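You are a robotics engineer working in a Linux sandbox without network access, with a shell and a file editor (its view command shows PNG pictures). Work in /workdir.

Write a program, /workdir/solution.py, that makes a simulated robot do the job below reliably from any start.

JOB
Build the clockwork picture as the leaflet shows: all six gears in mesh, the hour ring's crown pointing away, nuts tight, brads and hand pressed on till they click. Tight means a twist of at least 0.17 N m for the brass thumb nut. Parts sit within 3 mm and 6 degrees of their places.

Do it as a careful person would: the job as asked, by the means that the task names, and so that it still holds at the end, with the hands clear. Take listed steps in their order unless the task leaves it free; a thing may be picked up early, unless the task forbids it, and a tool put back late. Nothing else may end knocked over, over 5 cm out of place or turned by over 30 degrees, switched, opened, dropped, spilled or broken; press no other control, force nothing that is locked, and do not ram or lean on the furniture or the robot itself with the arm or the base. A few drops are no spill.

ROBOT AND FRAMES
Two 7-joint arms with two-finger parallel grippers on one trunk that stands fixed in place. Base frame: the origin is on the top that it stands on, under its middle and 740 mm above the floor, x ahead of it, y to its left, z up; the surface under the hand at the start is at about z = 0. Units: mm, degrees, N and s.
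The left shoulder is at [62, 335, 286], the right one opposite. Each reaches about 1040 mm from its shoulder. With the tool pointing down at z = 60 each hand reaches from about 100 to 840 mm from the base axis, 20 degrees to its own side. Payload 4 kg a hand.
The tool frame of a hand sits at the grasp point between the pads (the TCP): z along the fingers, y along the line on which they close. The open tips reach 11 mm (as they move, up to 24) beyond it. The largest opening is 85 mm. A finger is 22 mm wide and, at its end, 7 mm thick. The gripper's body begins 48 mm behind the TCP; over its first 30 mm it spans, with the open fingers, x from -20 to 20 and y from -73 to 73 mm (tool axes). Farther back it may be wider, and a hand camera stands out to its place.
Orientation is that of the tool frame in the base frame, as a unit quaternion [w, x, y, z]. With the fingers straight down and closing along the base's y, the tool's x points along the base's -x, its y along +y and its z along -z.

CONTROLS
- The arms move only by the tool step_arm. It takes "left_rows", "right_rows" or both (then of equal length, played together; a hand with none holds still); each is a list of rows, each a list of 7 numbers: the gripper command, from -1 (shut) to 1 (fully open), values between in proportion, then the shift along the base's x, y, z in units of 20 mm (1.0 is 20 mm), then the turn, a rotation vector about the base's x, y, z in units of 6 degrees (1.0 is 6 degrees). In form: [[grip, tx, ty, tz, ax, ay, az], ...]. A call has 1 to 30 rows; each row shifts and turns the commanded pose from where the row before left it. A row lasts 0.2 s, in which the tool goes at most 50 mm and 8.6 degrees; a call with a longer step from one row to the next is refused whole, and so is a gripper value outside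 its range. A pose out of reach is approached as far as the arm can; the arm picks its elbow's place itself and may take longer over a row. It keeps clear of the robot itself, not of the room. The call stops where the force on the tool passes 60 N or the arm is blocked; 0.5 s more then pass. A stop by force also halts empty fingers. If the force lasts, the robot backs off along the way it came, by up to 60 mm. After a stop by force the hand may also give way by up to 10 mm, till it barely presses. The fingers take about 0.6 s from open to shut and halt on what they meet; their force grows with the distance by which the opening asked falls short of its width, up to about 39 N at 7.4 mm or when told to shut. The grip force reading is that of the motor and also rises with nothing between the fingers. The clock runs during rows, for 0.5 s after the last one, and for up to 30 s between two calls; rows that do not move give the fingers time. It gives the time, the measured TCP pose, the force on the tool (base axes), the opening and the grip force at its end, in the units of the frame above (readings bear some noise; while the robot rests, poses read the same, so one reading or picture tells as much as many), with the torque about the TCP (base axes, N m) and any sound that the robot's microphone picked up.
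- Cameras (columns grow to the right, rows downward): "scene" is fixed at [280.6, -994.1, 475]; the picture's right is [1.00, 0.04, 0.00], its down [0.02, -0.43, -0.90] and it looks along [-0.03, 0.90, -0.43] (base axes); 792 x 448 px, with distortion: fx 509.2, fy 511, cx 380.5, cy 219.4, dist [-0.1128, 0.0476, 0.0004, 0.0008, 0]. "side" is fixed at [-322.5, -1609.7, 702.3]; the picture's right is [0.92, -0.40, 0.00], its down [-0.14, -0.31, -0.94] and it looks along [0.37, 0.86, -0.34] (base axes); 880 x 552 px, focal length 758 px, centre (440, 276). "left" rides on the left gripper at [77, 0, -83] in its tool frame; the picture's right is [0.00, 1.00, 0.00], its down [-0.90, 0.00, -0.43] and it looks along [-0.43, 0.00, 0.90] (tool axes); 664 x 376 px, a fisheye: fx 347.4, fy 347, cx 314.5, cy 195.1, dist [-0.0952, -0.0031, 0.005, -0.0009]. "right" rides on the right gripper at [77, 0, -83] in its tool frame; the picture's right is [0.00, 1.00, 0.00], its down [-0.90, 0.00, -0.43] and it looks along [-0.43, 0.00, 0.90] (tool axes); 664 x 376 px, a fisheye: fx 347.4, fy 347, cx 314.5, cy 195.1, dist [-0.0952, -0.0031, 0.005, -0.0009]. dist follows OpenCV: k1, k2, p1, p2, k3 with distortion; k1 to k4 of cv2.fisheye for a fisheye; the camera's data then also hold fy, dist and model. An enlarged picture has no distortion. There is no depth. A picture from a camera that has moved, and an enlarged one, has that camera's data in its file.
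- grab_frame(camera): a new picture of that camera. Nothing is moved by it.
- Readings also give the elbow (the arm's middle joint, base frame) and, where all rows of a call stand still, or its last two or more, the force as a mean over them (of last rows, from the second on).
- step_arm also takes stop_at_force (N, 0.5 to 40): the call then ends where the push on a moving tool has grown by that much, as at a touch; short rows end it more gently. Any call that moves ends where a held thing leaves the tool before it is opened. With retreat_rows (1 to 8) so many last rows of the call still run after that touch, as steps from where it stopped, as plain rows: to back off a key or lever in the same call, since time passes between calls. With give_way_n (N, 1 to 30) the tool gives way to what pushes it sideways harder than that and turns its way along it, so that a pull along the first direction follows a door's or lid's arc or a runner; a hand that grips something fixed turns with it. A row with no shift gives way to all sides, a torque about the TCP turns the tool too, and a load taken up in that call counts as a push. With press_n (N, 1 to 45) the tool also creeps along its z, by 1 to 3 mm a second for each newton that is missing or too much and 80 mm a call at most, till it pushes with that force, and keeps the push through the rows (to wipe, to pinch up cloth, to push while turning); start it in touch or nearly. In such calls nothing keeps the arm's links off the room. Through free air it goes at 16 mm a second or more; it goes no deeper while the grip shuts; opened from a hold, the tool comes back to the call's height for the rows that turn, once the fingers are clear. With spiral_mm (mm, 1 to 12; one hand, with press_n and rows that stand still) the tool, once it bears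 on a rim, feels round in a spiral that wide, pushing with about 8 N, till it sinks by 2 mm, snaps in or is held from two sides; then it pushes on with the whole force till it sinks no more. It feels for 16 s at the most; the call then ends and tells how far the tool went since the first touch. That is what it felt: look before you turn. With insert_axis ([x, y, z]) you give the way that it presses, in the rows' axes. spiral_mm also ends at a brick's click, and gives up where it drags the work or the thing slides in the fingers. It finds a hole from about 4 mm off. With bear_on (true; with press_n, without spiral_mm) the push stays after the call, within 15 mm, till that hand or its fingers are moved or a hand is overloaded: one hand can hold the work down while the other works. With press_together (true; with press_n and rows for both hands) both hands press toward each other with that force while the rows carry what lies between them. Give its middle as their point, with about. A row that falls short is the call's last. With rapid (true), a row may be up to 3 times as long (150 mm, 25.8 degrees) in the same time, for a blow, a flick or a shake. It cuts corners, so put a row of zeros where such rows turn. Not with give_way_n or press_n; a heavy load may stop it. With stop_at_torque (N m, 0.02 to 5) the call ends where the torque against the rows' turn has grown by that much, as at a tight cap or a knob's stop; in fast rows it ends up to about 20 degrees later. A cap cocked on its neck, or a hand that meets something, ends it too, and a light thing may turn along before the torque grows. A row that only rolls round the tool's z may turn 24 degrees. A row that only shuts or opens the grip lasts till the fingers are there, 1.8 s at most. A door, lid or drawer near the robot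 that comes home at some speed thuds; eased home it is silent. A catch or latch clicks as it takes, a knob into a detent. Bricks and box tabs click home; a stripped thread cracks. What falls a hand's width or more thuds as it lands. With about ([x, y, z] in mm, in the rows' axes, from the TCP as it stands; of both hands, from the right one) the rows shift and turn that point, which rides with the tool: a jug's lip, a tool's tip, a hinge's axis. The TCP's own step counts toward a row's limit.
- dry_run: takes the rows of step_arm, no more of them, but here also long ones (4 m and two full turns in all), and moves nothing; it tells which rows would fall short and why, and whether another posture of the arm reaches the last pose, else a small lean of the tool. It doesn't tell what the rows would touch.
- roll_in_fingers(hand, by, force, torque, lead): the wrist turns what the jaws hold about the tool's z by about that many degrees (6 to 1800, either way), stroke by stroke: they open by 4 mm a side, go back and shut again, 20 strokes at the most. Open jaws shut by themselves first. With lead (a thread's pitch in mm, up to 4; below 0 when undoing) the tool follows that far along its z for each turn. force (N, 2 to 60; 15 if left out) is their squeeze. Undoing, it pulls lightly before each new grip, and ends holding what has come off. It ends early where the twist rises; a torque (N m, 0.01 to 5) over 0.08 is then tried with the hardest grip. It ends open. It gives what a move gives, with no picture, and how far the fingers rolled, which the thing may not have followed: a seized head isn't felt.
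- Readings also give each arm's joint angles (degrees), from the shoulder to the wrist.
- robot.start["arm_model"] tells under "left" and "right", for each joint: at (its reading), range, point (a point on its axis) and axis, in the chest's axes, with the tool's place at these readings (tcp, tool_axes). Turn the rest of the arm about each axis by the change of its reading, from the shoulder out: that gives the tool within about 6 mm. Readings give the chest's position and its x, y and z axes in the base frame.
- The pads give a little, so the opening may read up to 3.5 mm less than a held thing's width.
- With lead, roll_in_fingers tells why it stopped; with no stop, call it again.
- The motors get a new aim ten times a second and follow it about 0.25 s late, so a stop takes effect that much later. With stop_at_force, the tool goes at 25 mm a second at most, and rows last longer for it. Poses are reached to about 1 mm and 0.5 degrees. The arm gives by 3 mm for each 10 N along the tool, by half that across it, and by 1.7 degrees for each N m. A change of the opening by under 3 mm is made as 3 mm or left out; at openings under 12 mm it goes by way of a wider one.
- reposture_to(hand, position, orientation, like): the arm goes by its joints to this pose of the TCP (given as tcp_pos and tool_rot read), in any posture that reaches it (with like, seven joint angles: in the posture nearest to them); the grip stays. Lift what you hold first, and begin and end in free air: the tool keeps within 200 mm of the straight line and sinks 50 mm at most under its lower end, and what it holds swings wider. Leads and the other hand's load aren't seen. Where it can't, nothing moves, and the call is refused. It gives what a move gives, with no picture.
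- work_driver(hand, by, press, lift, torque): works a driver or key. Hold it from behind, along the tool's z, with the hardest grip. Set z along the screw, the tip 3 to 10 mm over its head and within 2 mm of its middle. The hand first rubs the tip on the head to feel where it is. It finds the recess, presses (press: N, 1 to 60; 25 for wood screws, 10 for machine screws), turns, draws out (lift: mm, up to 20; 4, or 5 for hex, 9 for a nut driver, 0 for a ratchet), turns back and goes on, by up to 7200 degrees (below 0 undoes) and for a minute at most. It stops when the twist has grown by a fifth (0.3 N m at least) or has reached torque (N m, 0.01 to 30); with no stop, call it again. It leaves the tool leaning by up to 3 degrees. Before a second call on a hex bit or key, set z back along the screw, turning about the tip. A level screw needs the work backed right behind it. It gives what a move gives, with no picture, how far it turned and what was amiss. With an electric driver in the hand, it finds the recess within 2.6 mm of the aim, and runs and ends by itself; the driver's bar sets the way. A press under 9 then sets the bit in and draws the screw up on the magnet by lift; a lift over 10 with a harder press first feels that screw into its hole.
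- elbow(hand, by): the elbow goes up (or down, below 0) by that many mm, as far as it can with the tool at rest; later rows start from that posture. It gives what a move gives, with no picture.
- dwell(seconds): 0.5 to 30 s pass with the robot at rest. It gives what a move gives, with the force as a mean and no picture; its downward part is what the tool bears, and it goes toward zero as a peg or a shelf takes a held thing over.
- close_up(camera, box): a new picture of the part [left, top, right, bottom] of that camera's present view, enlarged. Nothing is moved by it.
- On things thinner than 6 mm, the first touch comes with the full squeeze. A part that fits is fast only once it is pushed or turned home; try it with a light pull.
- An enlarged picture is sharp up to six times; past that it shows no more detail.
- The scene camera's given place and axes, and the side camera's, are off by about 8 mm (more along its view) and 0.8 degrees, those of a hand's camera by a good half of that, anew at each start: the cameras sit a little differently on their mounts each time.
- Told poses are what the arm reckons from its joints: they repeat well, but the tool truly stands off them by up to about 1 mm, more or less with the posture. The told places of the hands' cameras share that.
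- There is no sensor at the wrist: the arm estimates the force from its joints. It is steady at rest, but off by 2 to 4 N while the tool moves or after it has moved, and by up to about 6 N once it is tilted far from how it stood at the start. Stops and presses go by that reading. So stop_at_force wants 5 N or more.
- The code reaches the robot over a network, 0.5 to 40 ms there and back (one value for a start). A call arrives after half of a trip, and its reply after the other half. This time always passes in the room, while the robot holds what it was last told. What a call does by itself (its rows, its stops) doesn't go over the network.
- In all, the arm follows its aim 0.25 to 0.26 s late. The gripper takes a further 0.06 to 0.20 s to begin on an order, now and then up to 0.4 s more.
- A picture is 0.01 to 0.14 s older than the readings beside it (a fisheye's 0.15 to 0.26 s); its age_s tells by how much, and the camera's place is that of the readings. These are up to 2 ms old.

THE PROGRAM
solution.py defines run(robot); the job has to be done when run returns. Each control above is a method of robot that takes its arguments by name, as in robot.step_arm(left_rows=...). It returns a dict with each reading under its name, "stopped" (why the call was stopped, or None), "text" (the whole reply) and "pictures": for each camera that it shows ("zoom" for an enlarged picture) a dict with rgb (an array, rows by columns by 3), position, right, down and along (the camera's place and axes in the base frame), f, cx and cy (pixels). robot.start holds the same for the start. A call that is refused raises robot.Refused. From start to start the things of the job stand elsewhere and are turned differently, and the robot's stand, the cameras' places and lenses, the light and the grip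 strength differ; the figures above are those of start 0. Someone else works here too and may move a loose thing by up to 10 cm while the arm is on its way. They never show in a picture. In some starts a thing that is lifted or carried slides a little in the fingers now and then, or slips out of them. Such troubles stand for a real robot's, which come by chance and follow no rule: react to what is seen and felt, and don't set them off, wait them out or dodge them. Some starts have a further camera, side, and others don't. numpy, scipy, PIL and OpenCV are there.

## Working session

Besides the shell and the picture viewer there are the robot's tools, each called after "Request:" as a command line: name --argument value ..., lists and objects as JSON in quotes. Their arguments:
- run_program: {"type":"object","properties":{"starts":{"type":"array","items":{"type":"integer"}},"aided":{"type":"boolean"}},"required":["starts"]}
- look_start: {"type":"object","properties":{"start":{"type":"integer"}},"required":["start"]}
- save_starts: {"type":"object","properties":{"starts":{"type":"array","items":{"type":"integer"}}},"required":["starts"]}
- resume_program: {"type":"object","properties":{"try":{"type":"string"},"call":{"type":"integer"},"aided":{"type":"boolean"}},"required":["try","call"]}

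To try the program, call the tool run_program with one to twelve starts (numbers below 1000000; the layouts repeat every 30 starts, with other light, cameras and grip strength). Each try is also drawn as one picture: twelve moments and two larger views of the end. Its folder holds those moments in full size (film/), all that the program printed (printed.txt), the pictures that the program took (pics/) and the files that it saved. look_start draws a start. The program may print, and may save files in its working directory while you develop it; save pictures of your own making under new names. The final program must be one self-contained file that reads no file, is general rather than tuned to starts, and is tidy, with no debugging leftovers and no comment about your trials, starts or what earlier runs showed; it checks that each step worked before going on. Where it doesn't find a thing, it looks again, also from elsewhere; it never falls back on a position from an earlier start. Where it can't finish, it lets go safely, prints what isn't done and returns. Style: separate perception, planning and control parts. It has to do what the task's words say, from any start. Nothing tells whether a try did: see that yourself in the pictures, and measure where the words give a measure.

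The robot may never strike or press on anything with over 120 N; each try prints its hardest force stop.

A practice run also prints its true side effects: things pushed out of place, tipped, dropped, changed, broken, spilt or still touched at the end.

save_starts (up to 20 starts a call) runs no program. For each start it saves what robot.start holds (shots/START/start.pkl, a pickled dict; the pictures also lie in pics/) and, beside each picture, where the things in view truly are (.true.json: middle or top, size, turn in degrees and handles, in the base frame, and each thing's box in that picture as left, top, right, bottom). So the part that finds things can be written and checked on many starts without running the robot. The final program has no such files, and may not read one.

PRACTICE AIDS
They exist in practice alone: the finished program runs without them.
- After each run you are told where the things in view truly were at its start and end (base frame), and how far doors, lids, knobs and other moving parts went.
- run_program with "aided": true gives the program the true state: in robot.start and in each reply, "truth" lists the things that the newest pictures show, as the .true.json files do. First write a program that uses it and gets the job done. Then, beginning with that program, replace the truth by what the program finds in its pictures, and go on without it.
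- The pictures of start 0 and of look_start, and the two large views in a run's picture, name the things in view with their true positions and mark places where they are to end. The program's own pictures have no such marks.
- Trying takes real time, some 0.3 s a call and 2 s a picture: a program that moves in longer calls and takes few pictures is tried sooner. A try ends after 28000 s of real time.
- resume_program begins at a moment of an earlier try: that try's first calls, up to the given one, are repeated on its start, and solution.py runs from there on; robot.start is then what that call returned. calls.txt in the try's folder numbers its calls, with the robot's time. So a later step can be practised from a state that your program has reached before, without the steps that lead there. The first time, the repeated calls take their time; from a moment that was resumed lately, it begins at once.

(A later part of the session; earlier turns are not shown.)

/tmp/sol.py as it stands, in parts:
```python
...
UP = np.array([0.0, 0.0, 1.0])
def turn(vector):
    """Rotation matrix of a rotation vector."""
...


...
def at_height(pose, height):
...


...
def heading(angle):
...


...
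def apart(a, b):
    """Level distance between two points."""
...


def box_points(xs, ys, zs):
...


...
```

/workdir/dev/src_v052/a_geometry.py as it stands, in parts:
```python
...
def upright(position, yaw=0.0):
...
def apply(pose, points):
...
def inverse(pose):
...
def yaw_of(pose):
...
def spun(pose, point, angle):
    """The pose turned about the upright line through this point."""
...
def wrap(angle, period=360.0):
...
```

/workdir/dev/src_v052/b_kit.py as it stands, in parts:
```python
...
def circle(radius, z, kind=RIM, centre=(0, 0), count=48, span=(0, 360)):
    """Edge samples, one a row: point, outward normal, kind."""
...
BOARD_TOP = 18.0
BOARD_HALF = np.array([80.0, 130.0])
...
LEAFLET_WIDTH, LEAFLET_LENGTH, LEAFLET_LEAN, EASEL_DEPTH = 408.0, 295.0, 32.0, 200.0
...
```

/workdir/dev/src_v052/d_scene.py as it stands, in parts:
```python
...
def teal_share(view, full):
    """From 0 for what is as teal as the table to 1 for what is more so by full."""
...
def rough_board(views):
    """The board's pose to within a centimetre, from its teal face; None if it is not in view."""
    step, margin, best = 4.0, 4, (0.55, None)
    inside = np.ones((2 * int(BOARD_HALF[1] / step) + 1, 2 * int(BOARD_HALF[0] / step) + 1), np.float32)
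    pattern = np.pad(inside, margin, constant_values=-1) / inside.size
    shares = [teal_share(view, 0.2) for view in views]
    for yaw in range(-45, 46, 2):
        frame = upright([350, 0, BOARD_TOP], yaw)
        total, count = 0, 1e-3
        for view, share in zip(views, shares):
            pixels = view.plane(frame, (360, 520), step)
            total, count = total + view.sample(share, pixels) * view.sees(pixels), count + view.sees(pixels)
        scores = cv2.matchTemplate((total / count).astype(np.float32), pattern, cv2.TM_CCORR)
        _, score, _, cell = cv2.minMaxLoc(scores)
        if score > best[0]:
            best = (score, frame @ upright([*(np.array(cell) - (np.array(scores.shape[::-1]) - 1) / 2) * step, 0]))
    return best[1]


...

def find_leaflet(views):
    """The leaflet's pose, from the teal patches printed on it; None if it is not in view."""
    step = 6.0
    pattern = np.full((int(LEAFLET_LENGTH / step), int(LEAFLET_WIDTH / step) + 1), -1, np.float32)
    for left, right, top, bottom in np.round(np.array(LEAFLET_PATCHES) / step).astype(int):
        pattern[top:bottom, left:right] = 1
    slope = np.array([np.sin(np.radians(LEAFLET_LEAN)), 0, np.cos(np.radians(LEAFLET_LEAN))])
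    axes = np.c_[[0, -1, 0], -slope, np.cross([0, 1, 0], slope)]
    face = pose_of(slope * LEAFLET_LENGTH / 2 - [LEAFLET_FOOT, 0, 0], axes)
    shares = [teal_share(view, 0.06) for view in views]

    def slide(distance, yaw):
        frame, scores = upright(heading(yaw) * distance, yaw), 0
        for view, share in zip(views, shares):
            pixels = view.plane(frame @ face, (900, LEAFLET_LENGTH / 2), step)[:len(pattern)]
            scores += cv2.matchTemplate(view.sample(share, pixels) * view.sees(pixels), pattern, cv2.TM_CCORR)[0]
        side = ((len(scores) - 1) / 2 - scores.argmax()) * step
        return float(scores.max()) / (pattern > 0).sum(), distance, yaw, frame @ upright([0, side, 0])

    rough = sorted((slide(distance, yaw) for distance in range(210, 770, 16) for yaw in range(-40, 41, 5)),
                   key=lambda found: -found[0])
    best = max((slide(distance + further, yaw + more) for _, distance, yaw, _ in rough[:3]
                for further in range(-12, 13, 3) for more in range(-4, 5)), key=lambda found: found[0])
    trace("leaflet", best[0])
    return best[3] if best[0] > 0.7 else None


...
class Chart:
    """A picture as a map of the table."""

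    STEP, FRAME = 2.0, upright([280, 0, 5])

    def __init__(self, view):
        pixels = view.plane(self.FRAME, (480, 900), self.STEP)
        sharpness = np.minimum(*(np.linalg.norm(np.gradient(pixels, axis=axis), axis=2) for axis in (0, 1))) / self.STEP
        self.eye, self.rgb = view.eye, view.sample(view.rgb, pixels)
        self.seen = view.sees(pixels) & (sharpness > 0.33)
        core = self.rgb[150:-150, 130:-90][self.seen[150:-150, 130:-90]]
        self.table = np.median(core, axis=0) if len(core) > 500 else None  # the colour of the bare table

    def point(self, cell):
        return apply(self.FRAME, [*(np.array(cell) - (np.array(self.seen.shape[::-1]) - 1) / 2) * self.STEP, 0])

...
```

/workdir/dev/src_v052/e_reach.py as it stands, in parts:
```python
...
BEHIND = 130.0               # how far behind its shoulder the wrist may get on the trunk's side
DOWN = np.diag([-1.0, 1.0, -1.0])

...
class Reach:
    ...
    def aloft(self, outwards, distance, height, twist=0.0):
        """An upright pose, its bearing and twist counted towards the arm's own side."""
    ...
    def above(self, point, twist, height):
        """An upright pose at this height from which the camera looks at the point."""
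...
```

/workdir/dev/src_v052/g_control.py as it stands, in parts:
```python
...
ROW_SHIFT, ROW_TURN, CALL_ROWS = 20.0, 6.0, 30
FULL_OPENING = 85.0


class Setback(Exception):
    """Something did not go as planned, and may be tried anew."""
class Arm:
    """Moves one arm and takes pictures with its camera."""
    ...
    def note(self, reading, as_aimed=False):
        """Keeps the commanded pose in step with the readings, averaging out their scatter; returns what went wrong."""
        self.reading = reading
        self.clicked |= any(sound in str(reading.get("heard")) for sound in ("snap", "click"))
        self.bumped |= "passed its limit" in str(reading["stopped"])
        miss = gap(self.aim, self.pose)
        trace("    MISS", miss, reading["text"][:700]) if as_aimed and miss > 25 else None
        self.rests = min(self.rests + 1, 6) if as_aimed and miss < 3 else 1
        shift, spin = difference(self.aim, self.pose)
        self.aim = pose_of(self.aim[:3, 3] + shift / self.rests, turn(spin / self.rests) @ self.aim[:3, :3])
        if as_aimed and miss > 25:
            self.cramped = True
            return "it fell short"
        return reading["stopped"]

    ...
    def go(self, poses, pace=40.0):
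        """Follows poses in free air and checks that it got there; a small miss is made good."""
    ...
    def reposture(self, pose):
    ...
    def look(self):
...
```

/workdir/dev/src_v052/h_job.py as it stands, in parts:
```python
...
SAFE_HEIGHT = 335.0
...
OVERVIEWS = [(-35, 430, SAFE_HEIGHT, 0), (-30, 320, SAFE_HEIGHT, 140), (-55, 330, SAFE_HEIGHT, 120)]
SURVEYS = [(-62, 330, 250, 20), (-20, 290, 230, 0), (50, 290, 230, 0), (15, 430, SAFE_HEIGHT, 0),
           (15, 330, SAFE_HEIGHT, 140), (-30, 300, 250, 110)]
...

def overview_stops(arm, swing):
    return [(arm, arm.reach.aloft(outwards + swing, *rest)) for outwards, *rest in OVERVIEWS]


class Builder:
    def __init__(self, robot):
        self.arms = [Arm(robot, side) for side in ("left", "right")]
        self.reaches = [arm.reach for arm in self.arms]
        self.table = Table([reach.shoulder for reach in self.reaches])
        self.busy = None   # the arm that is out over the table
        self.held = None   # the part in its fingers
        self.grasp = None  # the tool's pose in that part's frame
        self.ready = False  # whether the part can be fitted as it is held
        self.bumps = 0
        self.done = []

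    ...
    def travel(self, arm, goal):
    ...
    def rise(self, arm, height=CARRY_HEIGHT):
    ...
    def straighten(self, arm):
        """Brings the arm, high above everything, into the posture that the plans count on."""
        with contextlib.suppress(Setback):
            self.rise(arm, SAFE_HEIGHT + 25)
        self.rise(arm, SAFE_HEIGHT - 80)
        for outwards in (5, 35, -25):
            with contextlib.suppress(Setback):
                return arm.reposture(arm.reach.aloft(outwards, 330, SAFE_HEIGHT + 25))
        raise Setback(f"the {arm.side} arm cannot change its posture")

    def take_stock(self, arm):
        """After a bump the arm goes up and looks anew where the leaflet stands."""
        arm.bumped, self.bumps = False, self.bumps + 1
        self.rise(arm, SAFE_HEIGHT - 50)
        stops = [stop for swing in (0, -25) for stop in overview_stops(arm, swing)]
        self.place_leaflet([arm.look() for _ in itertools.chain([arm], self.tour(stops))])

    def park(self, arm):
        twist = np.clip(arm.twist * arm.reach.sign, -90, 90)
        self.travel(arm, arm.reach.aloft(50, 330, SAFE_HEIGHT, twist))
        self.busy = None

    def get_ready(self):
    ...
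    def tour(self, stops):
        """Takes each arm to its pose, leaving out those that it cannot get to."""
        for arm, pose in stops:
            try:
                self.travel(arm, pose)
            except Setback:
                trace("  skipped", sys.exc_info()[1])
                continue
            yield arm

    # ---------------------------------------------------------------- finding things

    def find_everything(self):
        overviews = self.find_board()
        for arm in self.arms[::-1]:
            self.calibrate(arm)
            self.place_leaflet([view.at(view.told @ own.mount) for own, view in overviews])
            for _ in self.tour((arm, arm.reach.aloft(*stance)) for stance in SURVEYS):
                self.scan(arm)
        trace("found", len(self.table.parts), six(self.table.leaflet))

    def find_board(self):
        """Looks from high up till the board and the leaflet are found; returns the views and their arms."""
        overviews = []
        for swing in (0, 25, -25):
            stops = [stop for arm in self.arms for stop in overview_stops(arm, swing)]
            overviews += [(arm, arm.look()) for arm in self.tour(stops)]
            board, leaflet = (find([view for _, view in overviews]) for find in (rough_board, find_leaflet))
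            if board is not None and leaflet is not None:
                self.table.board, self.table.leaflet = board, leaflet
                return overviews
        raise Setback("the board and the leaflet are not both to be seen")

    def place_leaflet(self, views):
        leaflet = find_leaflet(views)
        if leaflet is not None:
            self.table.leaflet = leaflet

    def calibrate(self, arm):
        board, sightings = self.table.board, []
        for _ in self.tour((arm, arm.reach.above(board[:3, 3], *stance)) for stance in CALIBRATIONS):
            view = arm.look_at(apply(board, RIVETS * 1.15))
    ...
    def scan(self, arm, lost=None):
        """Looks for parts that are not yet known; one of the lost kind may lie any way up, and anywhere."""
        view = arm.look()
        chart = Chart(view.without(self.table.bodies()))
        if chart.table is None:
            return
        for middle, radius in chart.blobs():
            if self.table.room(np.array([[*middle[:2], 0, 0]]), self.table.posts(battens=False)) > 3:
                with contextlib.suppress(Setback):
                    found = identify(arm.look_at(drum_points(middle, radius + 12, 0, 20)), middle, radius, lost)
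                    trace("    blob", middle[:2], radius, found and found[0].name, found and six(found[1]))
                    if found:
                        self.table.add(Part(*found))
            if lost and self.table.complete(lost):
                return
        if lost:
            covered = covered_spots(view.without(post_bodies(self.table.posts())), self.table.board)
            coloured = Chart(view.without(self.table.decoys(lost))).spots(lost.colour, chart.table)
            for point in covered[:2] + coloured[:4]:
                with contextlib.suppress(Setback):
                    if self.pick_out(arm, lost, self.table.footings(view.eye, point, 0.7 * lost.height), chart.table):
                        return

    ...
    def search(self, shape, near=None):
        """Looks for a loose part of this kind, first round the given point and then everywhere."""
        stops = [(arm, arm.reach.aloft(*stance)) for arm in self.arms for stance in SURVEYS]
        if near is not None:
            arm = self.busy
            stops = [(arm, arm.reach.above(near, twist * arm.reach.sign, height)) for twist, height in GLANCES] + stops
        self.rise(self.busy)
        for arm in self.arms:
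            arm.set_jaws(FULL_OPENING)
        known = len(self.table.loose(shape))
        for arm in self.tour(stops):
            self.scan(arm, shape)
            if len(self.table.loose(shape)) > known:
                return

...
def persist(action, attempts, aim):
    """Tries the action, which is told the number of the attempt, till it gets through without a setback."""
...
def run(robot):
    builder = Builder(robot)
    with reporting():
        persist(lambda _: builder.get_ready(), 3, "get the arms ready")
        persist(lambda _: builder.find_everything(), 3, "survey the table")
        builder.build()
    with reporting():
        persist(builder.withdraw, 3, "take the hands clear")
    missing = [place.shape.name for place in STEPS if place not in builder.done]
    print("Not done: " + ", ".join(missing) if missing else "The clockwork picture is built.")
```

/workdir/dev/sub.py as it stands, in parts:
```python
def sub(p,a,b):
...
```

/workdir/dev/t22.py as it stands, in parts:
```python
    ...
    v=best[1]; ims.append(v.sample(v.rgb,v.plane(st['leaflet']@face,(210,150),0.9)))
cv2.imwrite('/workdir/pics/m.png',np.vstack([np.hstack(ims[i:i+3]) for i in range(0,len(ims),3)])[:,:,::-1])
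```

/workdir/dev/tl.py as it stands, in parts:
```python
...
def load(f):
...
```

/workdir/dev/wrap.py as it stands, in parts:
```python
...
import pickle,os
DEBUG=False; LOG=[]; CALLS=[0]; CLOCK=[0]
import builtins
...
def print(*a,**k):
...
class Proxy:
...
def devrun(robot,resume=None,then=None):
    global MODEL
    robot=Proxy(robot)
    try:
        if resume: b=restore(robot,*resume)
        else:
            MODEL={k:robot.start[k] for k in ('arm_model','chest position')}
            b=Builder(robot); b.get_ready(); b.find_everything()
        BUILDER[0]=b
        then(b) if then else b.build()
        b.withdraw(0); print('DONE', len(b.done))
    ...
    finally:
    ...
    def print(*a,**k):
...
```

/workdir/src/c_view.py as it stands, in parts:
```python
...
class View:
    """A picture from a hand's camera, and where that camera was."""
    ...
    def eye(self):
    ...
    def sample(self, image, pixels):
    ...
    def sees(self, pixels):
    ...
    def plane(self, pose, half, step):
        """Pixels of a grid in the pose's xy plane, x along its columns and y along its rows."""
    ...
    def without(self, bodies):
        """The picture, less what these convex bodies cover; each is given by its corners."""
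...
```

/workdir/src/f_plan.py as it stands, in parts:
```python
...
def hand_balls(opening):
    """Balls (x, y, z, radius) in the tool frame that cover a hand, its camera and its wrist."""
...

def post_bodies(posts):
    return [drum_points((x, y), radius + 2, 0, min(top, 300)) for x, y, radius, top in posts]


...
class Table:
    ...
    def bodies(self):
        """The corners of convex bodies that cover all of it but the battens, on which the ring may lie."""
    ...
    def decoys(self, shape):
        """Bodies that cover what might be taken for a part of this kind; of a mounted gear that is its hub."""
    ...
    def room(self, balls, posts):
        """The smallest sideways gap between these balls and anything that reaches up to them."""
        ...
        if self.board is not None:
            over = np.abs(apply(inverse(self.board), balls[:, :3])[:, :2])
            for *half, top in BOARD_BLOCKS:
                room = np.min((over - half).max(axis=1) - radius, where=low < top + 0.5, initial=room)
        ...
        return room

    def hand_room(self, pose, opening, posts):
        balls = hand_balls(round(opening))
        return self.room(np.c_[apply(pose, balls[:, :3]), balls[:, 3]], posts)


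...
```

```bash
cd /workdir && cat > dev/t29.py <<'E'
exec(open('/workdir/dev/wrap.py').read())
def trace(*a): pass
import pickle
def flat(p):
    if p.get('model')!='radial': return p
    K=np.array([[p['f'],0,p['cx']-.5],[0,p['fy'],p['cy']-.5],[0,0,1]])
    return {**p,'rgb':cv2.undistort(np.asarray(p['rgb']),K,np.array(p['dist']))}
def rb(views):
    step, margin, best = 4.0, 4, (0.0, None)
    inside = np.ones((2 * int(BOARD_HALF[1] / step) + 1, 2 * int(BOARD_HALF[0] / step) + 1), np.float32)
    pattern = np.pad(inside, margin, constant_values=-1) / inside.size
    shares = [teal_share(view, 0.2) for view in views]
    for yaw in range(-61, 62, 2):
        frame = upright([350, 0, BOARD_TOP], yaw)
        total, count = 0, 1e-3
        for view, share in zip(views, shares):
            pixels = view.plane(frame, (440, 520), step)
            total, count = total + view.sample(share, pixels) * view.sees(pixels), count + view.sees(pixels)
        scores = cv2.matchTemplate((total / count).astype(np.float32), pattern, cv2.TM_CCORR)
        _, score, _, cell = cv2.minMaxLoc(scores)
        if score > best[0]:
            best = (score, frame @ upright([*(np.array(cell) - (np.array(scores.shape[::-1]) - 1) / 2) * step, 0]))
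    return best
if __name__=='__main__':
  out={}
  for s in sorted(map(int,os.listdir('shots'))):
    d=pickle.load(open(f'shots/{s}/start.pkl','rb'))
    V={k:View(flat(p),np.eye(4)) for k,p in d['pictures'].items()}
    r=[]
    for names in (['left','right'],['scene'],['left','right','scene']):
        sc,b=rb([V[n] for n in names]); r.append('%.2f %4d %4d %3d'%(sc,*b[:2,3],yaw_of(b)))
    out[s]=b
    print(s,' | '.join(r),np.round(V['scene'].eye))
  pickle.dump(out,open('dev/boards.pkl','wb'))
E
time python dev/t29.py
```

```text
0 0.79  316  -99  -1 | 0.77  328  -95  -1 | 0.76  320  -99  -1 [ 281. -994.  475.]
1 0.56  319  100  -1 | 0.81  332   95   1 | 0.73  332   99   1 [ 171.   85. 1111.]
2 0.48  326 -106 -19 | 0.83  255 -101   1 | 0.79  259  -97   1 [ -52.   63. 1073.]
3 0.57  268  155  -7 | 0.56  268  157  -1 | 0.63  260  153  -1 [-554. -480.  456.]
4 0.58  318   -8   1 | 0.84  318   -4   1 | 0.81  317   -7  -1 [ -89.  -10. 1112.]
5 0.54  334    1  -5 | 0.78  294   12  -1 | 0.74  301    7   1 [ 82. 939. 552.]
6 0.59  326    4  -1 | 0.81  314    0   1 | 0.81  317    3   1 [ -39.  204. 1056.]
7 0.78  318 -207  -1 | 0.72  338 -211  -1 | 0.72  326 -207  -1 [  206. -1192.   370.]
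8 0.76  323 -104   1 | 0.74  307 -135  -1 | 0.74  311 -104   1 [670. 607. 464.]
9 0.81  316  103   1 | 0.80  315   88  -1 | 0.79  316   99   1 [  88.   58. 1102.]
10 0.78  314    0   1 | 0.82  306   12  -1 | 0.80  309    3   1 [-163.   88. 1115.]
11 0.62  322    1  -3 | 0.75  329  -23  -1 | 0.67  325  -11  -1 [ 344. -894.  561.]
12 0.76  317 -158  -3 | 0.68  315 -155  -1 | 0.73  315 -155  -1 [429. 704. 334.]
13 0.53  273 -156  -3 | 0.73  279 -109   1 | 0.64  280 -110  -1 [566. 620. 411.]
14 0.67  320  -99  -1 | 0.78  320 -116   1 | 0.75  319 -115  -1 [ 494. -848.  798.]
15 0.75  318 -203  -1 | 0.80  294 -195  -1 | 0.72  304 -198   3 [  -83. -1228.   941.]
16 0.63  315  112  -1 | 0.82  324   99   1 | 0.79  320  103   1 [ -12.    2. 1070.]
17 0.17  560  103   1 | 0.75  216  -25  -3 | 0.74  218  -22   1 [ 335. -861.  437.]
18 0.78  266    5  -1 | 0.70  261   34   1 | 0.72  262    9  -1 [334. 959. 383.]
19 0.78  315 -100   1 | 0.81  311  -92   1 | 0.81  311 -100   1 [ 154. -980.  649.]
20 0.56  320  -49   3 | 0.84  306  -48   1 | 0.83  310  -48   1 [  46.   53. 1112.]
21 0.71  358  200 -45 | 0.81  369  200 -45 | 0.74  364  200 -45 [ 238.  127. 1151.]
22 0.42  280  -47   9 | 0.84  278  -41   1 | 0.77  277  -42  -1 [ -48.  -25. 1076.]
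23 0.60  318    0  -1 | 0.82  309  -11  -1 | 0.80  314   -8   1 [ -32.  -62. 1075.]
24 0.25  723  -93  59 | 0.81  211   90  -1 | 0.81  211   90  -1 [ 274.  102. 1247.]
25 0.67  313    2   3 | 0.81  314    8  -1 | 0.80  314    4  -1 [ 74. 864. 740.]
26 0.63  318    4  -1 | 0.81  318    0  -1 | 0.80  314    0  -1 [ -57.  191. 1103.]
27 0.69  318    0   1 | 0.83  318  -24   1 | 0.74  318   -9   3 [  21.   98. 1168.]
28 0.76  314   48  -1 | 0.83  331   60  -1 | 0.73  323   54   3 [ -13.  119. 1011.]
29 0.71  366 -271  45 | 0.85  361 -277  45 | 0.83  362 -274  47 [  267. -1173.   777.]
51 0.80  355  197 -45 | 0.79  375  166 -45 | 0.71  355  197 -45 [ 298.   -1. 1121.]
59 0.77  364 -274  45 | 0.79  381 -319  45 | 0.66  361 -277  45 [  580. -1305.   393.]
81 0.79  361  209 -45 | 0.54  363  220 -47 | 0.69  361  209 -45 [ 546. 1092.  660.]
89 0.78  364 -274  45 | 0.71  374 -261  43 | 0.74  366 -271  45 [  574. -1318.   334.]
111 0.80  361  203 -45 | 0.81  366  209 -45 | 0.80  364  206 -45 [-220. -340.  770.]
119 0.76  361 -271  45 | 0.83  358 -285  45 | 0.81  359 -277  47 [  572. -1195.   689.]
141 0.80  364  200 -45 | 0.80  372  197 -45 | 0.80  366  197 -45 [ 312.  134. 1151.]
149 0.72  365 -280  43 | 0.76  366 -258  43 | 0.70  366 -269  43 [  578. -1301.   415.]
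real	1m21.036s
user	1m19.873s
sys	0m0.243s
```

```bash
cd /workdir && cat > dev/t30.py <<'E'
__name__='x'
exec(open('/workdir/dev/t29.py').read())
B=pickle.load(open('dev/boards.pkl','rb'))
ims=[]
for s in map(int,sys.argv[1:]):
    d=pickle.load(open(f'shots/{s}/start.pkl','rb'))
    v=View(flat(d['pictures']['scene']),np.eye(4))
    b=upright([*B[s][:2,3],0],round(yaw_of(B[s])/45)*45)
    px=v.plane(b,(600,900),4); im=v.sample(v.rgb,px).copy()
    for x in range(-600,601,100): cv2.line(im,(150+x//4,0),(150+x//4,8 if x else 20),(255,255,0)); cv2.line(im,(150+x//4,220),(150+x//4,230),(255,255,0))
    for x in (300,400): cv2.line(im,(150+x//4,0),(150+x//4,450),(255,0,0))
    for p,c in (([62,335,0],(0,0,255)),([62,-335,0],(0,0,255)),(d['left_tcp_pos'],(0,255,0)),(d['right_tcp_pos'],(0,255,0))):
        q=apply(inverse(b),p); cv2.circle(im,(int(150+q[0]/4),int(225+q[1]/4)),5,c,2)
    im=im[::-1].copy(); cv2.putText(im,str(s),(5,20),0,.7,(255,255,255),2); ims.append(im)
cv2.imwrite('pics/m.png',np.vstack([np.hstack(ims[i:i+6]) for i in range(0,len(ims),6)])[:,:,::-1])
E
python dev/t30.py 21 51 111 29 119 1 2 4 9 15 16 24 25 28 14 22 10 19
```

```text
(no output)
```

View /workdir/pics/m.png

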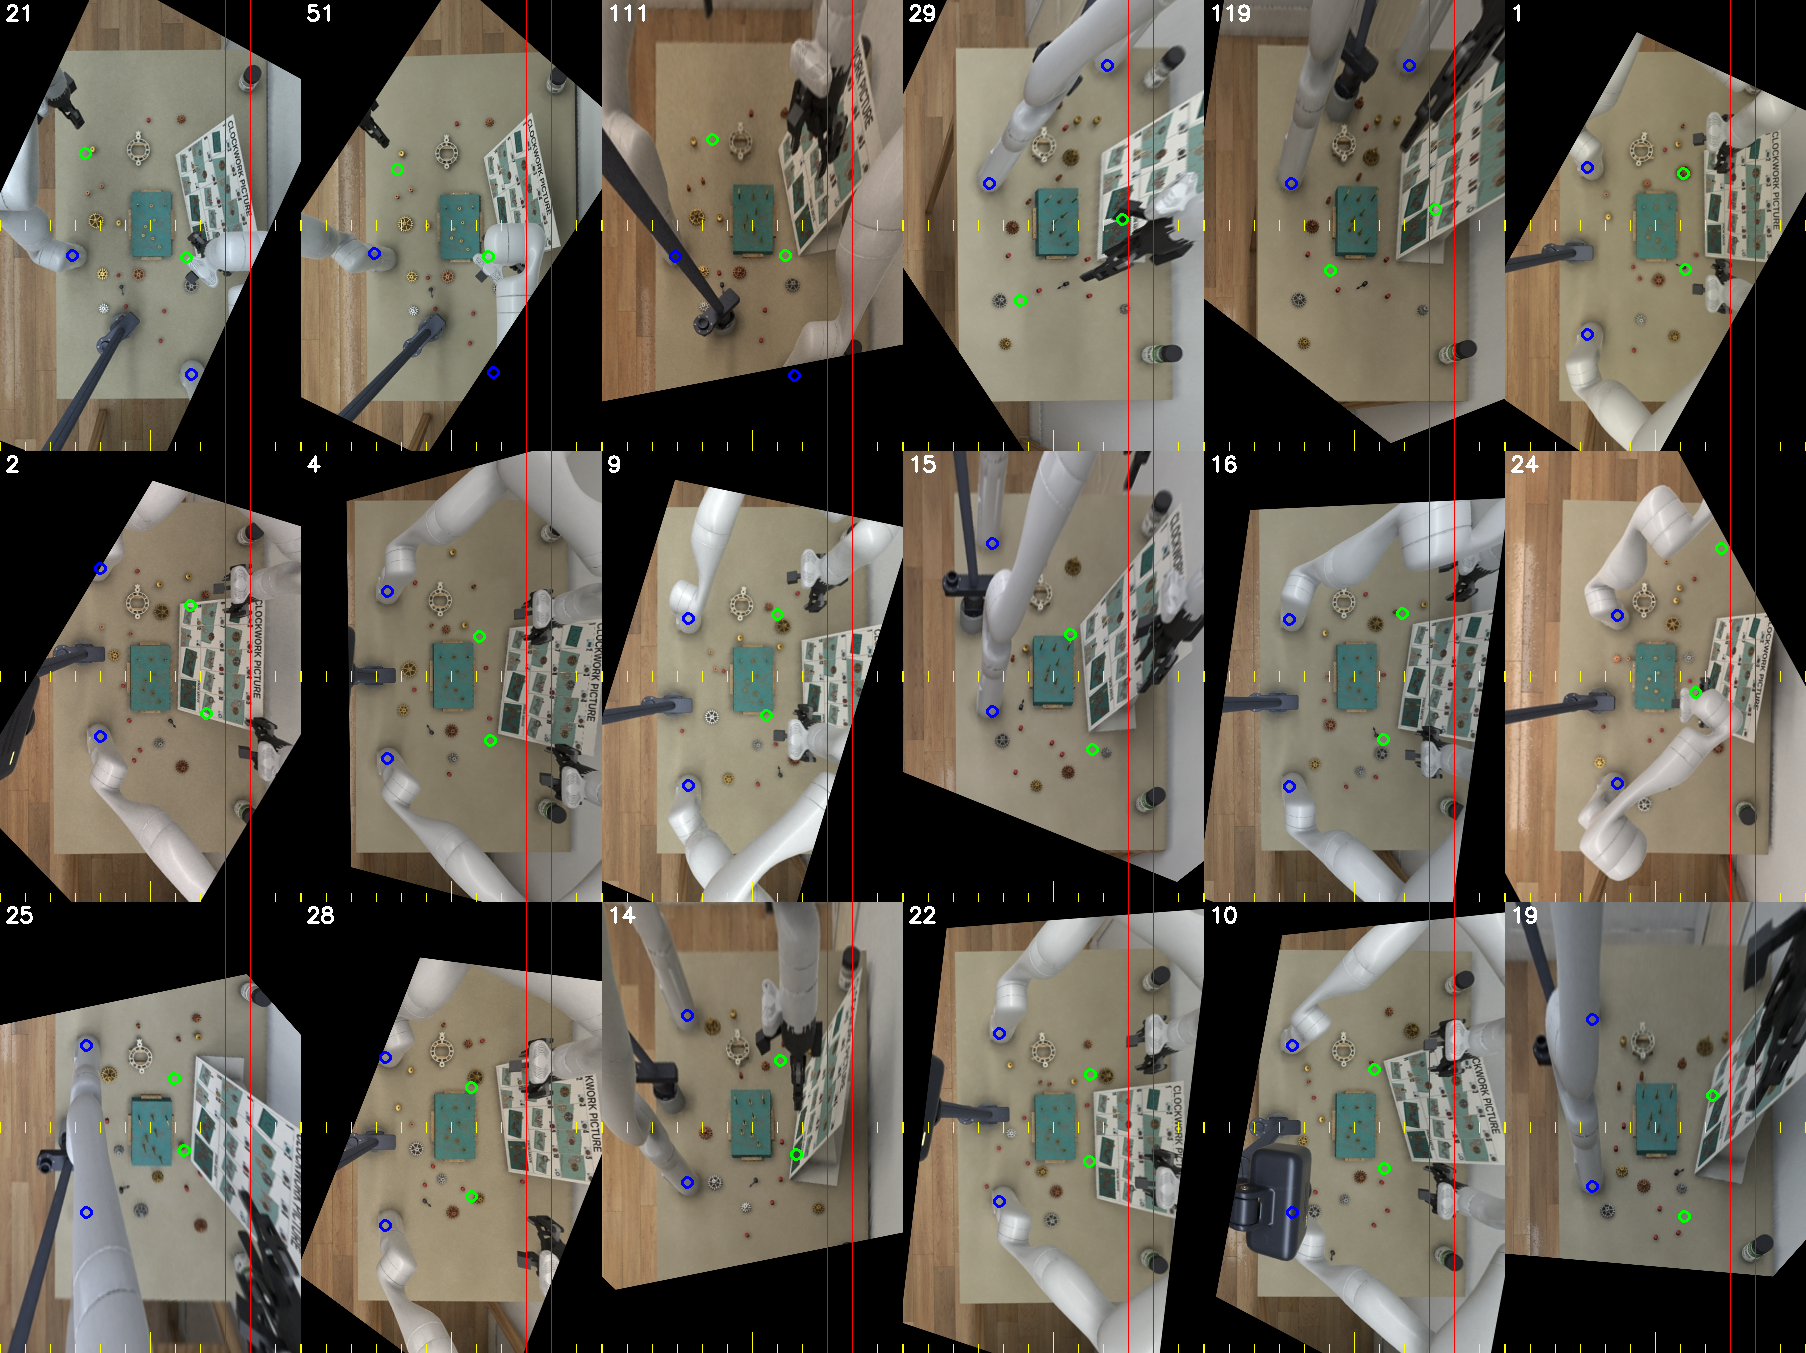

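```bash
cd /workdir && grep -l "something outside" runs/*/trace.txt runs/*/printed.txt; grep -h "blocked" runs/*/trace.txt | cut -c1-200 | sort | uniq -c | sort -rn | head; sed -n 158,199p src/b_kit.py; cat dev/build.py
```

```text
runs/053_start21/printed.txt
runs/053_start29/printed.txt
      1 [345] Setback: the left arm did not get there: stopped in row 1 (left hand): the arm was blocked (arm near the robot's body); the commanded pose is now the measured one
      1 [343] Setback: the left arm did not get there: stopped in row 1 (left hand): the arm was blocked (arm near the robot's body); the commanded pose is now the measured one
COLOURS = {"brass": (0.12, -0.45, 0.0), "pewter": (-0.05, 0.12, 0.25), "copper": (0.36, -0.24, -0.25),
           "red": (0.8, 0.1, -0.7), "ivory": (-0.03, 0.06, 0.35), "black": (-0.05, 0.16, -1.0)}
COLOUR_SPREAD = (0.17, 0.12, 0.42)

# The board's frame lies in the middle of its face: x away from the robot, y to the left.
BOARD_TOP = 18.0
BOARD_HALF = np.array([80.0, 130.0])
# Half sizes and tops of the board and of the cleats round it.
BOARD_BLOCKS = [(*BOARD_HALF + 1, BOARD_TOP), (91.0, 61.0, 10.0), (41.0, 141.0, 10.0)]
PINS = [(0.0, 72.0), (12.04, 15.37), (-23.1, -9.24), (-32.65, -44.88), (5.3, -57.21), (31.71, -91.02)]
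STUDS = [(53.0, 72.0), (-53.0, 72.0)]
RIVETS = box_points((-72, 72), [y for y in range(-120, 121, 20) if y not in (60, 80)], (0,))


@dataclass(eq=False)
class Place:
    """Where a part belongs on the board."""
    shape: Shape
    point: tuple
    seat: float   # the height of its underside when it is home
    mouth: float  # the height of the top of what it goes onto
    rest: float = 2.0   # how far above its seat it may stop when it is slipped on
    fast: bool = False  # whether it ends fixed to the board


STEPS = ([Place(shape, pin, 20.0, 39.0 if shape is GEARS[0] else 41.0) for shape, pin in zip(GEARS, PINS)]
         + [Place(BRAD, pin, 34.5, 41.0, rest=4.0, fast=True) for pin in PINS[1:]]
         + [Place(SPACER, stud, 18.0, 50.0) for stud in STUDS]
         + [Place(RING, PINS[0], 32.0, 50.0)]
         + [Place(NUT, stud, 37.0, 50.0, rest=9.0, fast=True) for stud in STUDS]
         + [Place(HAND, PINS[0], 42.0, 48.0, rest=4.0, fast=True)])
GEAR_THICKNESS = 6.0
THREAD_PITCH = 1.0
NUT_TIGHT = 0.17  # N m
NUT_TORQUE, NUT_PROOF = 0.3, 0.22  # to tighten and to test with: well above that, as the wrist's reading scatters

# The leaflet's frame lies under the middle of its lower edge. Its teal patches are counted from its top left corner.
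LEAFLET_WIDTH, LEAFLET_LENGTH, LEAFLET_LEAN, EASEL_DEPTH = 408.0, 295.0, 32.0, 200.0
LEAFLET_FOOT = 6.0  # how far before that edge its face would meet the table
LEAFLET_PATCHES = [(14, 80, 63, 103), (95, 399, 60, 115), (9, 145, 148, 199), (170, 237, 150, 185),
                   (248, 315, 150, 185), (326, 393, 150, 185), (14, 80, 235, 270), (95, 165, 240, 283),
                   (172, 272, 218, 272), (286, 393, 216, 280)]
"""Concatenates src/ into a self-contained solution.py without the development lines."""
import glob,re,sys
lines=[]
for f in sorted(glob.glob('/workdir/src/*.py')):
    text=open(f).read().strip('\n')
    lines+=[l for l in text.split('\n') if not re.match(r'\s*(trace|keep|checkpoint)\(',l)]+['','']
text='\n'.join(lines).rstrip('\n')+'\n'
compile(text,'solution.py','exec')
out=sys.argv[1] if len(sys.argv)>1 else '/workdir/solution.py'
open(out,'w').write(text)
print(len(text.split('\n')),'lines; long:',[i+1 for i,l in enumerate(text.split('\n')) if len(l)>120], re.findall(r'trace|keep\(|checkpoint|six\(|DEBUG',text))
```

```bash
cd /workdir && cat dev/sub.py && cat > /tmp/e.py <<'E'
exec(open('/workdir/dev/sub.py').read())
sub('src/b_kit.py','''RIVETS = box_points((-72, 72), [y for y in range(-120, 121, 20) if y not in (60, 80)], (0,))
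''','''RIVETS = box_points((-72, 72), [y for y in range(-120, 121, 20) if y not in (60, 80)], (0,))
# The cleats hold the board square to the table, and the table stands along a wall, whichever way the robot is turned.
WALL = 440.0  # the wall is at least so far from the board's middle
OUTSKIRTS = box_points((-200, 200), (-400, 400), (-BOARD_TOP,))  # towards the table's corners
''')
sub('src/d_scene.py','for yaw in range(-45, 46, 2):','for yaw in range(-65, 66, 2):')
sub('src/d_scene.py','view.plane(frame, (360, 520), step)','view.plane(frame, (440, 520), step)')
sub('src/d_scene.py','''def find_leaflet(views):
    """The leaflet's pose, from the teal patches printed on it; None if it is not in view."""''','''def find_leaflet(views, board):
    """The pose of the leaflet behind the board, from the teal patches printed on it; None if it is not in view."""''')
sub('src/d_scene.py','frame, scores = upright(heading(yaw) * distance, yaw), 0','frame, scores = board @ upright(heading(yaw) * distance - UP * BOARD_TOP, yaw), 0')
sub('src/d_scene.py','(900, LEAFLET_LENGTH / 2)','(780, LEAFLET_LENGTH / 2)')
sub('src/d_scene.py','range(210, 770, 16)','range(48, 400, 16)')
sub('src/d_scene.py','''    STEP, FRAME = 2.0, upright([280, 0, 5])

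    def __init__(self, view):
        pixels = view.plane(self.FRAME, (480, 900), self.STEP)''','''    STEP = 2.0

    def __init__(self, view, board):
        self.frame = at_height(board, 5)
        pixels = view.plane(self.frame, (480, 800), self.STEP)''')
sub('src/d_scene.py','core = self.rgb[150:-150, 130:-90][self.seen[150:-150, 130:-90]]','core = self.rgb[100:-100, 110:-110][self.seen[100:-100, 110:-110]]')
sub('src/d_scene.py','apply(self.FRAME, [*','apply(self.frame, [*')
sub('src/f_plan.py','''            over = np.abs(apply(inverse(self.board), balls[:, :3])[:, :2])
''','''            room = min(room, self.wall_room(balls))
            over = np.abs(apply(inverse(self.board), balls[:, :3])[:, :2])
''')
sub('src/f_plan.py','''    def hand_room(self, pose, opening, posts):
        balls = hand_balls(round(opening))
        return self.room(np.c_[apply(pose, balls[:, :3]), balls[:, 3]], posts)
''','''    def wall_room(self, balls):
        return WALL - (apply(inverse(self.board), balls[:, :3])[:, 0] + balls[:, 3]).max()

    def hand_room(self, pose, opening, posts):
        return self.room(hand_at(pose, opening), posts)


def off_the_wall(reach, table, outwards, *rest, room=20.0):
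    """The arm's pose aloft, swung towards the trunk as far as it takes to keep this room to the wall."""
    poses = [reach.aloft(outwards - swing, *rest) for swing in range(0, 120, 5)]
    return max(poses, key=lambda pose: min(table.wall_room(hand_at(pose, FULL_OPENING)), room))
''')
sub('src/f_plan.py','''def post_bodies(posts):''','''def hand_at(pose, opening):
    balls = hand_balls(round(opening))
    return np.c_[apply(pose, balls[:, :3]), balls[:, 3]]


def post_bodies(posts):''')
sub('src/g_control.py','''FULL_OPENING = 85.0
''','')
sub('src/e_reach.py','''DOWN = np.diag''','''FULL_OPENING = 85.0
DOWN = np.diag''')
sub('src/g_control.py','''self.bumped |= "passed its limit" in str(reading["stopped"])''','''self.bumped |= any(sign in str(reading["stopped"]) for sign in ("passed its limit", "something outside"))''')
J='src/h_job.py'
sub(J,'''def overview_stops(arm, swing):
    return [(arm, arm.reach.aloft(outwards + swing, *rest)) for outwards, *rest in OVERVIEWS]


''','')
sub(J,'''        self.arms = [Arm(robot''','''        self.robot = robot
        self.arms = [Arm(robot''')
sub(J,'arm.reposture(arm.reach.aloft(outwards, 330, SAFE_HEIGHT + 25))','arm.reposture(off_the_wall(arm.reach, self.table, outwards, 330, SAFE_HEIGHT + 25, room=120))')
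sub(J,'for stop in overview_stops(arm, swing)]\n        self.place','for stop in self.overview_stops(arm, swing)]\n        self.place')
sub(J,'for stop in overview_stops(arm, swing)]','for stop in self.overview_stops(arm, swing)]')
sub(J,'''        twist = np.clip(arm.twist * arm.reach.sign, -90, 90)
        self.travel(arm, arm.reach.aloft(50, 330, SAFE_HEIGHT, twist))''','''        self.travel(arm, off_the_wall(arm.reach, self.table, 50, 260, SAFE_HEIGHT))''')
sub(J,'''    # ---------------------------------------------------------------- finding things

''','''    # ---------------------------------------------------------------- finding things

    def overview_stops(self, arm, swing):
        return [(arm, off_the_wall(arm.reach, self.table, outwards + swing, *rest)) for outwards, *rest in OVERVIEWS]

    def survey_stops(self, arm):
        """Poses from which the arm sees the table round its foot, and those outskirts that are nearer to it."""
        poses = [off_the_wall(arm.reach, self.table, *stance) for stance in SURVEYS]
        for point in apply(self.table.board, OUTSKIRTS):
            if 450 < apart(point, arm.reach.shoulder) <= min(apart(point, reach.shoulder) for reach in self.reaches):
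                poses.append(arm.reach.above(point, 140 * arm.reach.sign, SAFE_HEIGHT))
        return [(arm, pose) for pose in poses]

    def get_bearings(self, attempt):
        """Finds the board, and with it the wall, before a hand leaves its place; to look anew they rise and turn."""
        for arm in self.arms if attempt else ():
            self.rise(arm, SAFE_HEIGHT)
            arm.go([spun(arm.aim, arm.aim[:3, 3], -np.copysign(60, arm.twist))])
        scene = View(self.robot.grab_frame(camera="scene")["pictures"]["scene"], np.eye(4))
        self.table.board = rough_board([scene] + [arm.look() for arm in self.arms])
        if self.table.board is None:
            raise Setback("the board is not to be seen")

''')
sub(J,'''            for _ in self.tour((arm, arm.reach.aloft(*stance)) for stance in SURVEYS):''','''            for _ in self.tour(self.survey_stops(arm)):''')
sub(J,'''            board, leaflet = (find([view for _, view in overviews]) for find in (rough_board, find_leaflet))
''','''            views = [view for _, view in overviews]
            board, leaflet = rough_board(views), find_leaflet(views, self.table.board)
''')
sub(J,'leaflet = find_leaflet(views)\n','leaflet = find_leaflet(views, self.table.board)\n')
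sub(J,'Chart(view.without(self.table.bodies()))','Chart(view.without(self.table.bodies()), self.table.board)')
sub(J,'Chart(view.without(self.table.decoys(lost)))','Chart(view.without(self.table.decoys(lost)), self.table.board)')
sub(J,'stops = [(arm, arm.reach.aloft(*stance)) for arm in self.arms for stance in SURVEYS]','stops = [stop for arm in self.arms for stop in self.survey_stops(arm)]')
sub(J,'''        persist(lambda _: builder.get_ready()''','''        persist(builder.get_bearings, 3, "find the board")
        persist(lambda _: builder.get_ready()''')
sub('dev/wrap.py','b=Builder(robot); b.get_ready()','b=Builder(robot); b.get_bearings(FIRST); b.get_ready()')
sub('dev/wrap.py','DEBUG=False;','DEBUG=False; FIRST=0;')
E
python /tmp/e.py && python dev/build.py /tmp/sol.py
```

```text
def sub(p,a,b):
    p='/workdir/src/'+p if '/' not in p else p
    s=open(p).read(); assert s.count(a)==1,(p,a,s.count(a)); open(p,'w').write(s.replace(a,b))
def between(p,a,b,new):
    p='/workdir/src/'+p if '/' not in p else p
    s=open(p).read(); i=s.index(a); j=s.index(b,i) if b else len(s); open(p,'w').write(s[:i]+new+s[j:])
1996 lines; long: [] []
```

```bash
cd /workdir && cat > solution.py <<'E'
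exec(open('/workdir/dev/wrap.py').read())
def run(robot):
    global FIRST
    FIRST=int(robot.start['left_tcp_pos'][1]<0)
    devrun(robot)
E
```

```text
(no output)
```

Request:
run_program --starts '[21,29]' --aided true

```text
start 21: the program ran to its end; ended at 1486 s after 589 calls; force stops 0; side effects: gc hand is still touched; picture: runs/056_start21/film.png
truly, at the start (base frame, mm): largest brass gear middle [220.0, 369.0, 14.0], turned -60.0 degrees; large pewter gear middle [302.0, -84.0, 7.0], turned -163.0 degrees; smallest copper gear middle [748.0, 411.0, 7.0], turned -20.0 degrees; medium brass gear middle [86.0, 201.0, 7.0], turned -136.0 degrees; small pewter gear middle [-8.0, 101.0, 7.0], turned 92.0 degrees; broad copper gear middle [187.0, 98.0, 7.0], turned -113.0 degrees; copper spacer middle [333.0, 448.0, 7.0], turned -145.0 degrees; copper spacer middle [274.0, 469.0, 7.0], turned 126.0 degrees; hour ring middle [542.0, 450.0, 12.0], turned -45.0 degrees; enamel brad middle [153.0, -79.0, 6.0], turned 24.0 degrees; enamel brad middle [59.0, -153.0, 6.0], turned 143.0 degrees; enamel brad middle [127.0, 152.0, 6.0], turned -75.0 degrees; enamel brad middle [60.0, 44.0, 6.0], turned -2.0 degrees; enamel brad middle [653.0, 503.0, 6.0], turned -114.0 degrees; brass thumb nut middle [278.0, 298.0, 7.0], turned 137.0 degrees; brass thumb nut middle [412.0, 578.0, 7.0], turned 32.0 degrees
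truly, at the end (base frame, mm): largest brass gear middle [415.0, 253.0, 34.0], turned 96.0 degrees; large pewter gear middle [384.0, 205.0, 27.0], turned -37.0 degrees; smallest copper gear middle [342.0, 212.0, 27.0], turned 21.0 degrees; medium brass gear middle [309.0, 194.0, 27.0], turned -28.0 degrees; small pewter gear middle [328.0, 158.0, 27.0], turned 92.0 degrees; broad copper gear middle [323.0, 116.0, 27.0], turned -25.0 degrees; copper spacer middle [453.0, 216.0, 25.0], turned -127.0 degrees; copper spacer middle [378.0, 291.0, 25.0], turned 137.0 degrees; hour ring middle [420.0, 249.0, 34.0], turned -135.0 degrees; enamel brad middle [384.0, 205.0, 40.0], turned -45.0 degrees; enamel brad middle [341.0, 212.0, 40.0], turned -61.0 degrees; enamel brad middle [309.0, 194.0, 40.0], turned 149.0 degrees; enamel brad middle [322.0, 116.0, 40.0], turned -45.0 degrees; enamel brad middle [328.0, 158.0, 40.0], turned -179.0 degrees; brass thumb nut middle [377.0, 291.0, 44.0], turned 164.0 degrees; brass thumb nut middle [453.0, 216.0, 44.0], turned 72.0 degrees
[339] Setback: the right arm did not get there: stopped in row 5 (right hand): the held thing left the tool; the commanded pose is now t
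[390] Setback: the fingers missed the copper spacer
[396] Setback: the copper spacer was not where it had been
[517] Setback: the right arm did not get there: out of reach
[525] Setback: the right arm did not get there: out of reach
[533] Setback: the right arm did not get there: out of reach
[541] Setback: the right arm did not get there: out of reach
[549] Setback: the right arm did not get there: out of reach
[557] Setback: the right arm did not get there: out of reach
[565] Setback: the right arm did not get there: out of reach
[573] Setback: the right arm did not get there: out of reach
[581] Setback: the right arm did not get there: out of reach
[589] Setback: the right arm did not get there: out of reach
[589] GAVE UP could not fit the clock hand

start 29: the program ran to its end; ended at 1359 s after 513 calls; force stops 0; side effects: none; picture: runs/056_start29/film.png
truly, at the start (base frame, mm): largest brass gear middle [225.0, -42.0, 14.0], turned -152.0 degrees; large pewter gear middle [421.0, -642.0, 7.0], turned -178.0 degrees; smallest copper gear middle [42.0, 71.0, 7.0], turned -50.0 degrees; medium brass gear middle [556.0, -748.0, 7.0], turned 48.0 degrees; small pewter gear middle [797.0, -318.0, 7.0], turned 149.0 degrees; broad copper gear middle [254.0, -402.0, 7.0], turned -115.0 degrees; copper spacer middle [228.0, -289.0, 7.0], turned -10.0 degrees; copper spacer middle [247.0, -138.0, 7.0], turned 5.0 degrees; hour ring middle [116.0, -94.0, 12.0], turned 45.0 degrees; enamel brad middle [553.0, -284.0, 6.0], turned -17.0 degrees; enamel brad middle [320.0, -494.0, 6.0], turned -174.0 degrees; enamel brad middle [502.0, -506.0, 6.0], turned -19.0 degrees; enamel brad middle [659.0, -382.0, 6.0], turned -56.0 degrees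; enamel brad middle [129.0, 23.0, 6.0], turned 166.0 degrees; brass thumb nut middle [197.0, 125.0, 7.0], turned 168.0 degrees; brass thumb nut middle [142.0, 72.0, 7.0], turned -156.0 degrees
truly, at the end (base frame, mm): largest brass gear middle [313.0, -221.0, 34.0], turned -25.0 degrees; large pewter gear middle [362.0, -253.0, 27.0], turned -13.0 degrees; smallest copper gear middle [355.0, -295.0, 27.0], turned 85.0 degrees; medium brass gear middle [373.0, -328.0, 27.0], turned 54.0 degrees; small pewter gear middle [408.0, -309.0, 27.0], turned -110.0 degrees; broad copper gear middle [451.0, -315.0, 27.0], turned -31.0 degrees; copper spacer middle [275.0, -259.0, 25.0], turned 21.0 degrees; copper spacer middle [351.0, -184.0, 25.0], turned -70.0 degrees; hour ring middle [317.0, -216.0, 34.0], turned -45.0 degrees; enamel brad middle [373.0, -327.0, 40.0], turned 60.0 degrees; enamel brad middle [362.0, -253.0, 40.0], turned -15.0 degrees; enamel brad middle [354.0, -295.0, 40.0], turned 60.0 degrees; enamel brad middle [408.0, -309.0, 40.0], turned 0.0 degrees; enamel brad middle [451.0, -314.0, 40.0], turned 15.0 degrees; brass thumb nut middle [276.0, -259.0, 44.0], turned 136.0 degrees; brass thumb nut middle [351.0, -184.0, 44.0], turned 46.0 degrees
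[513] DONE 17
```

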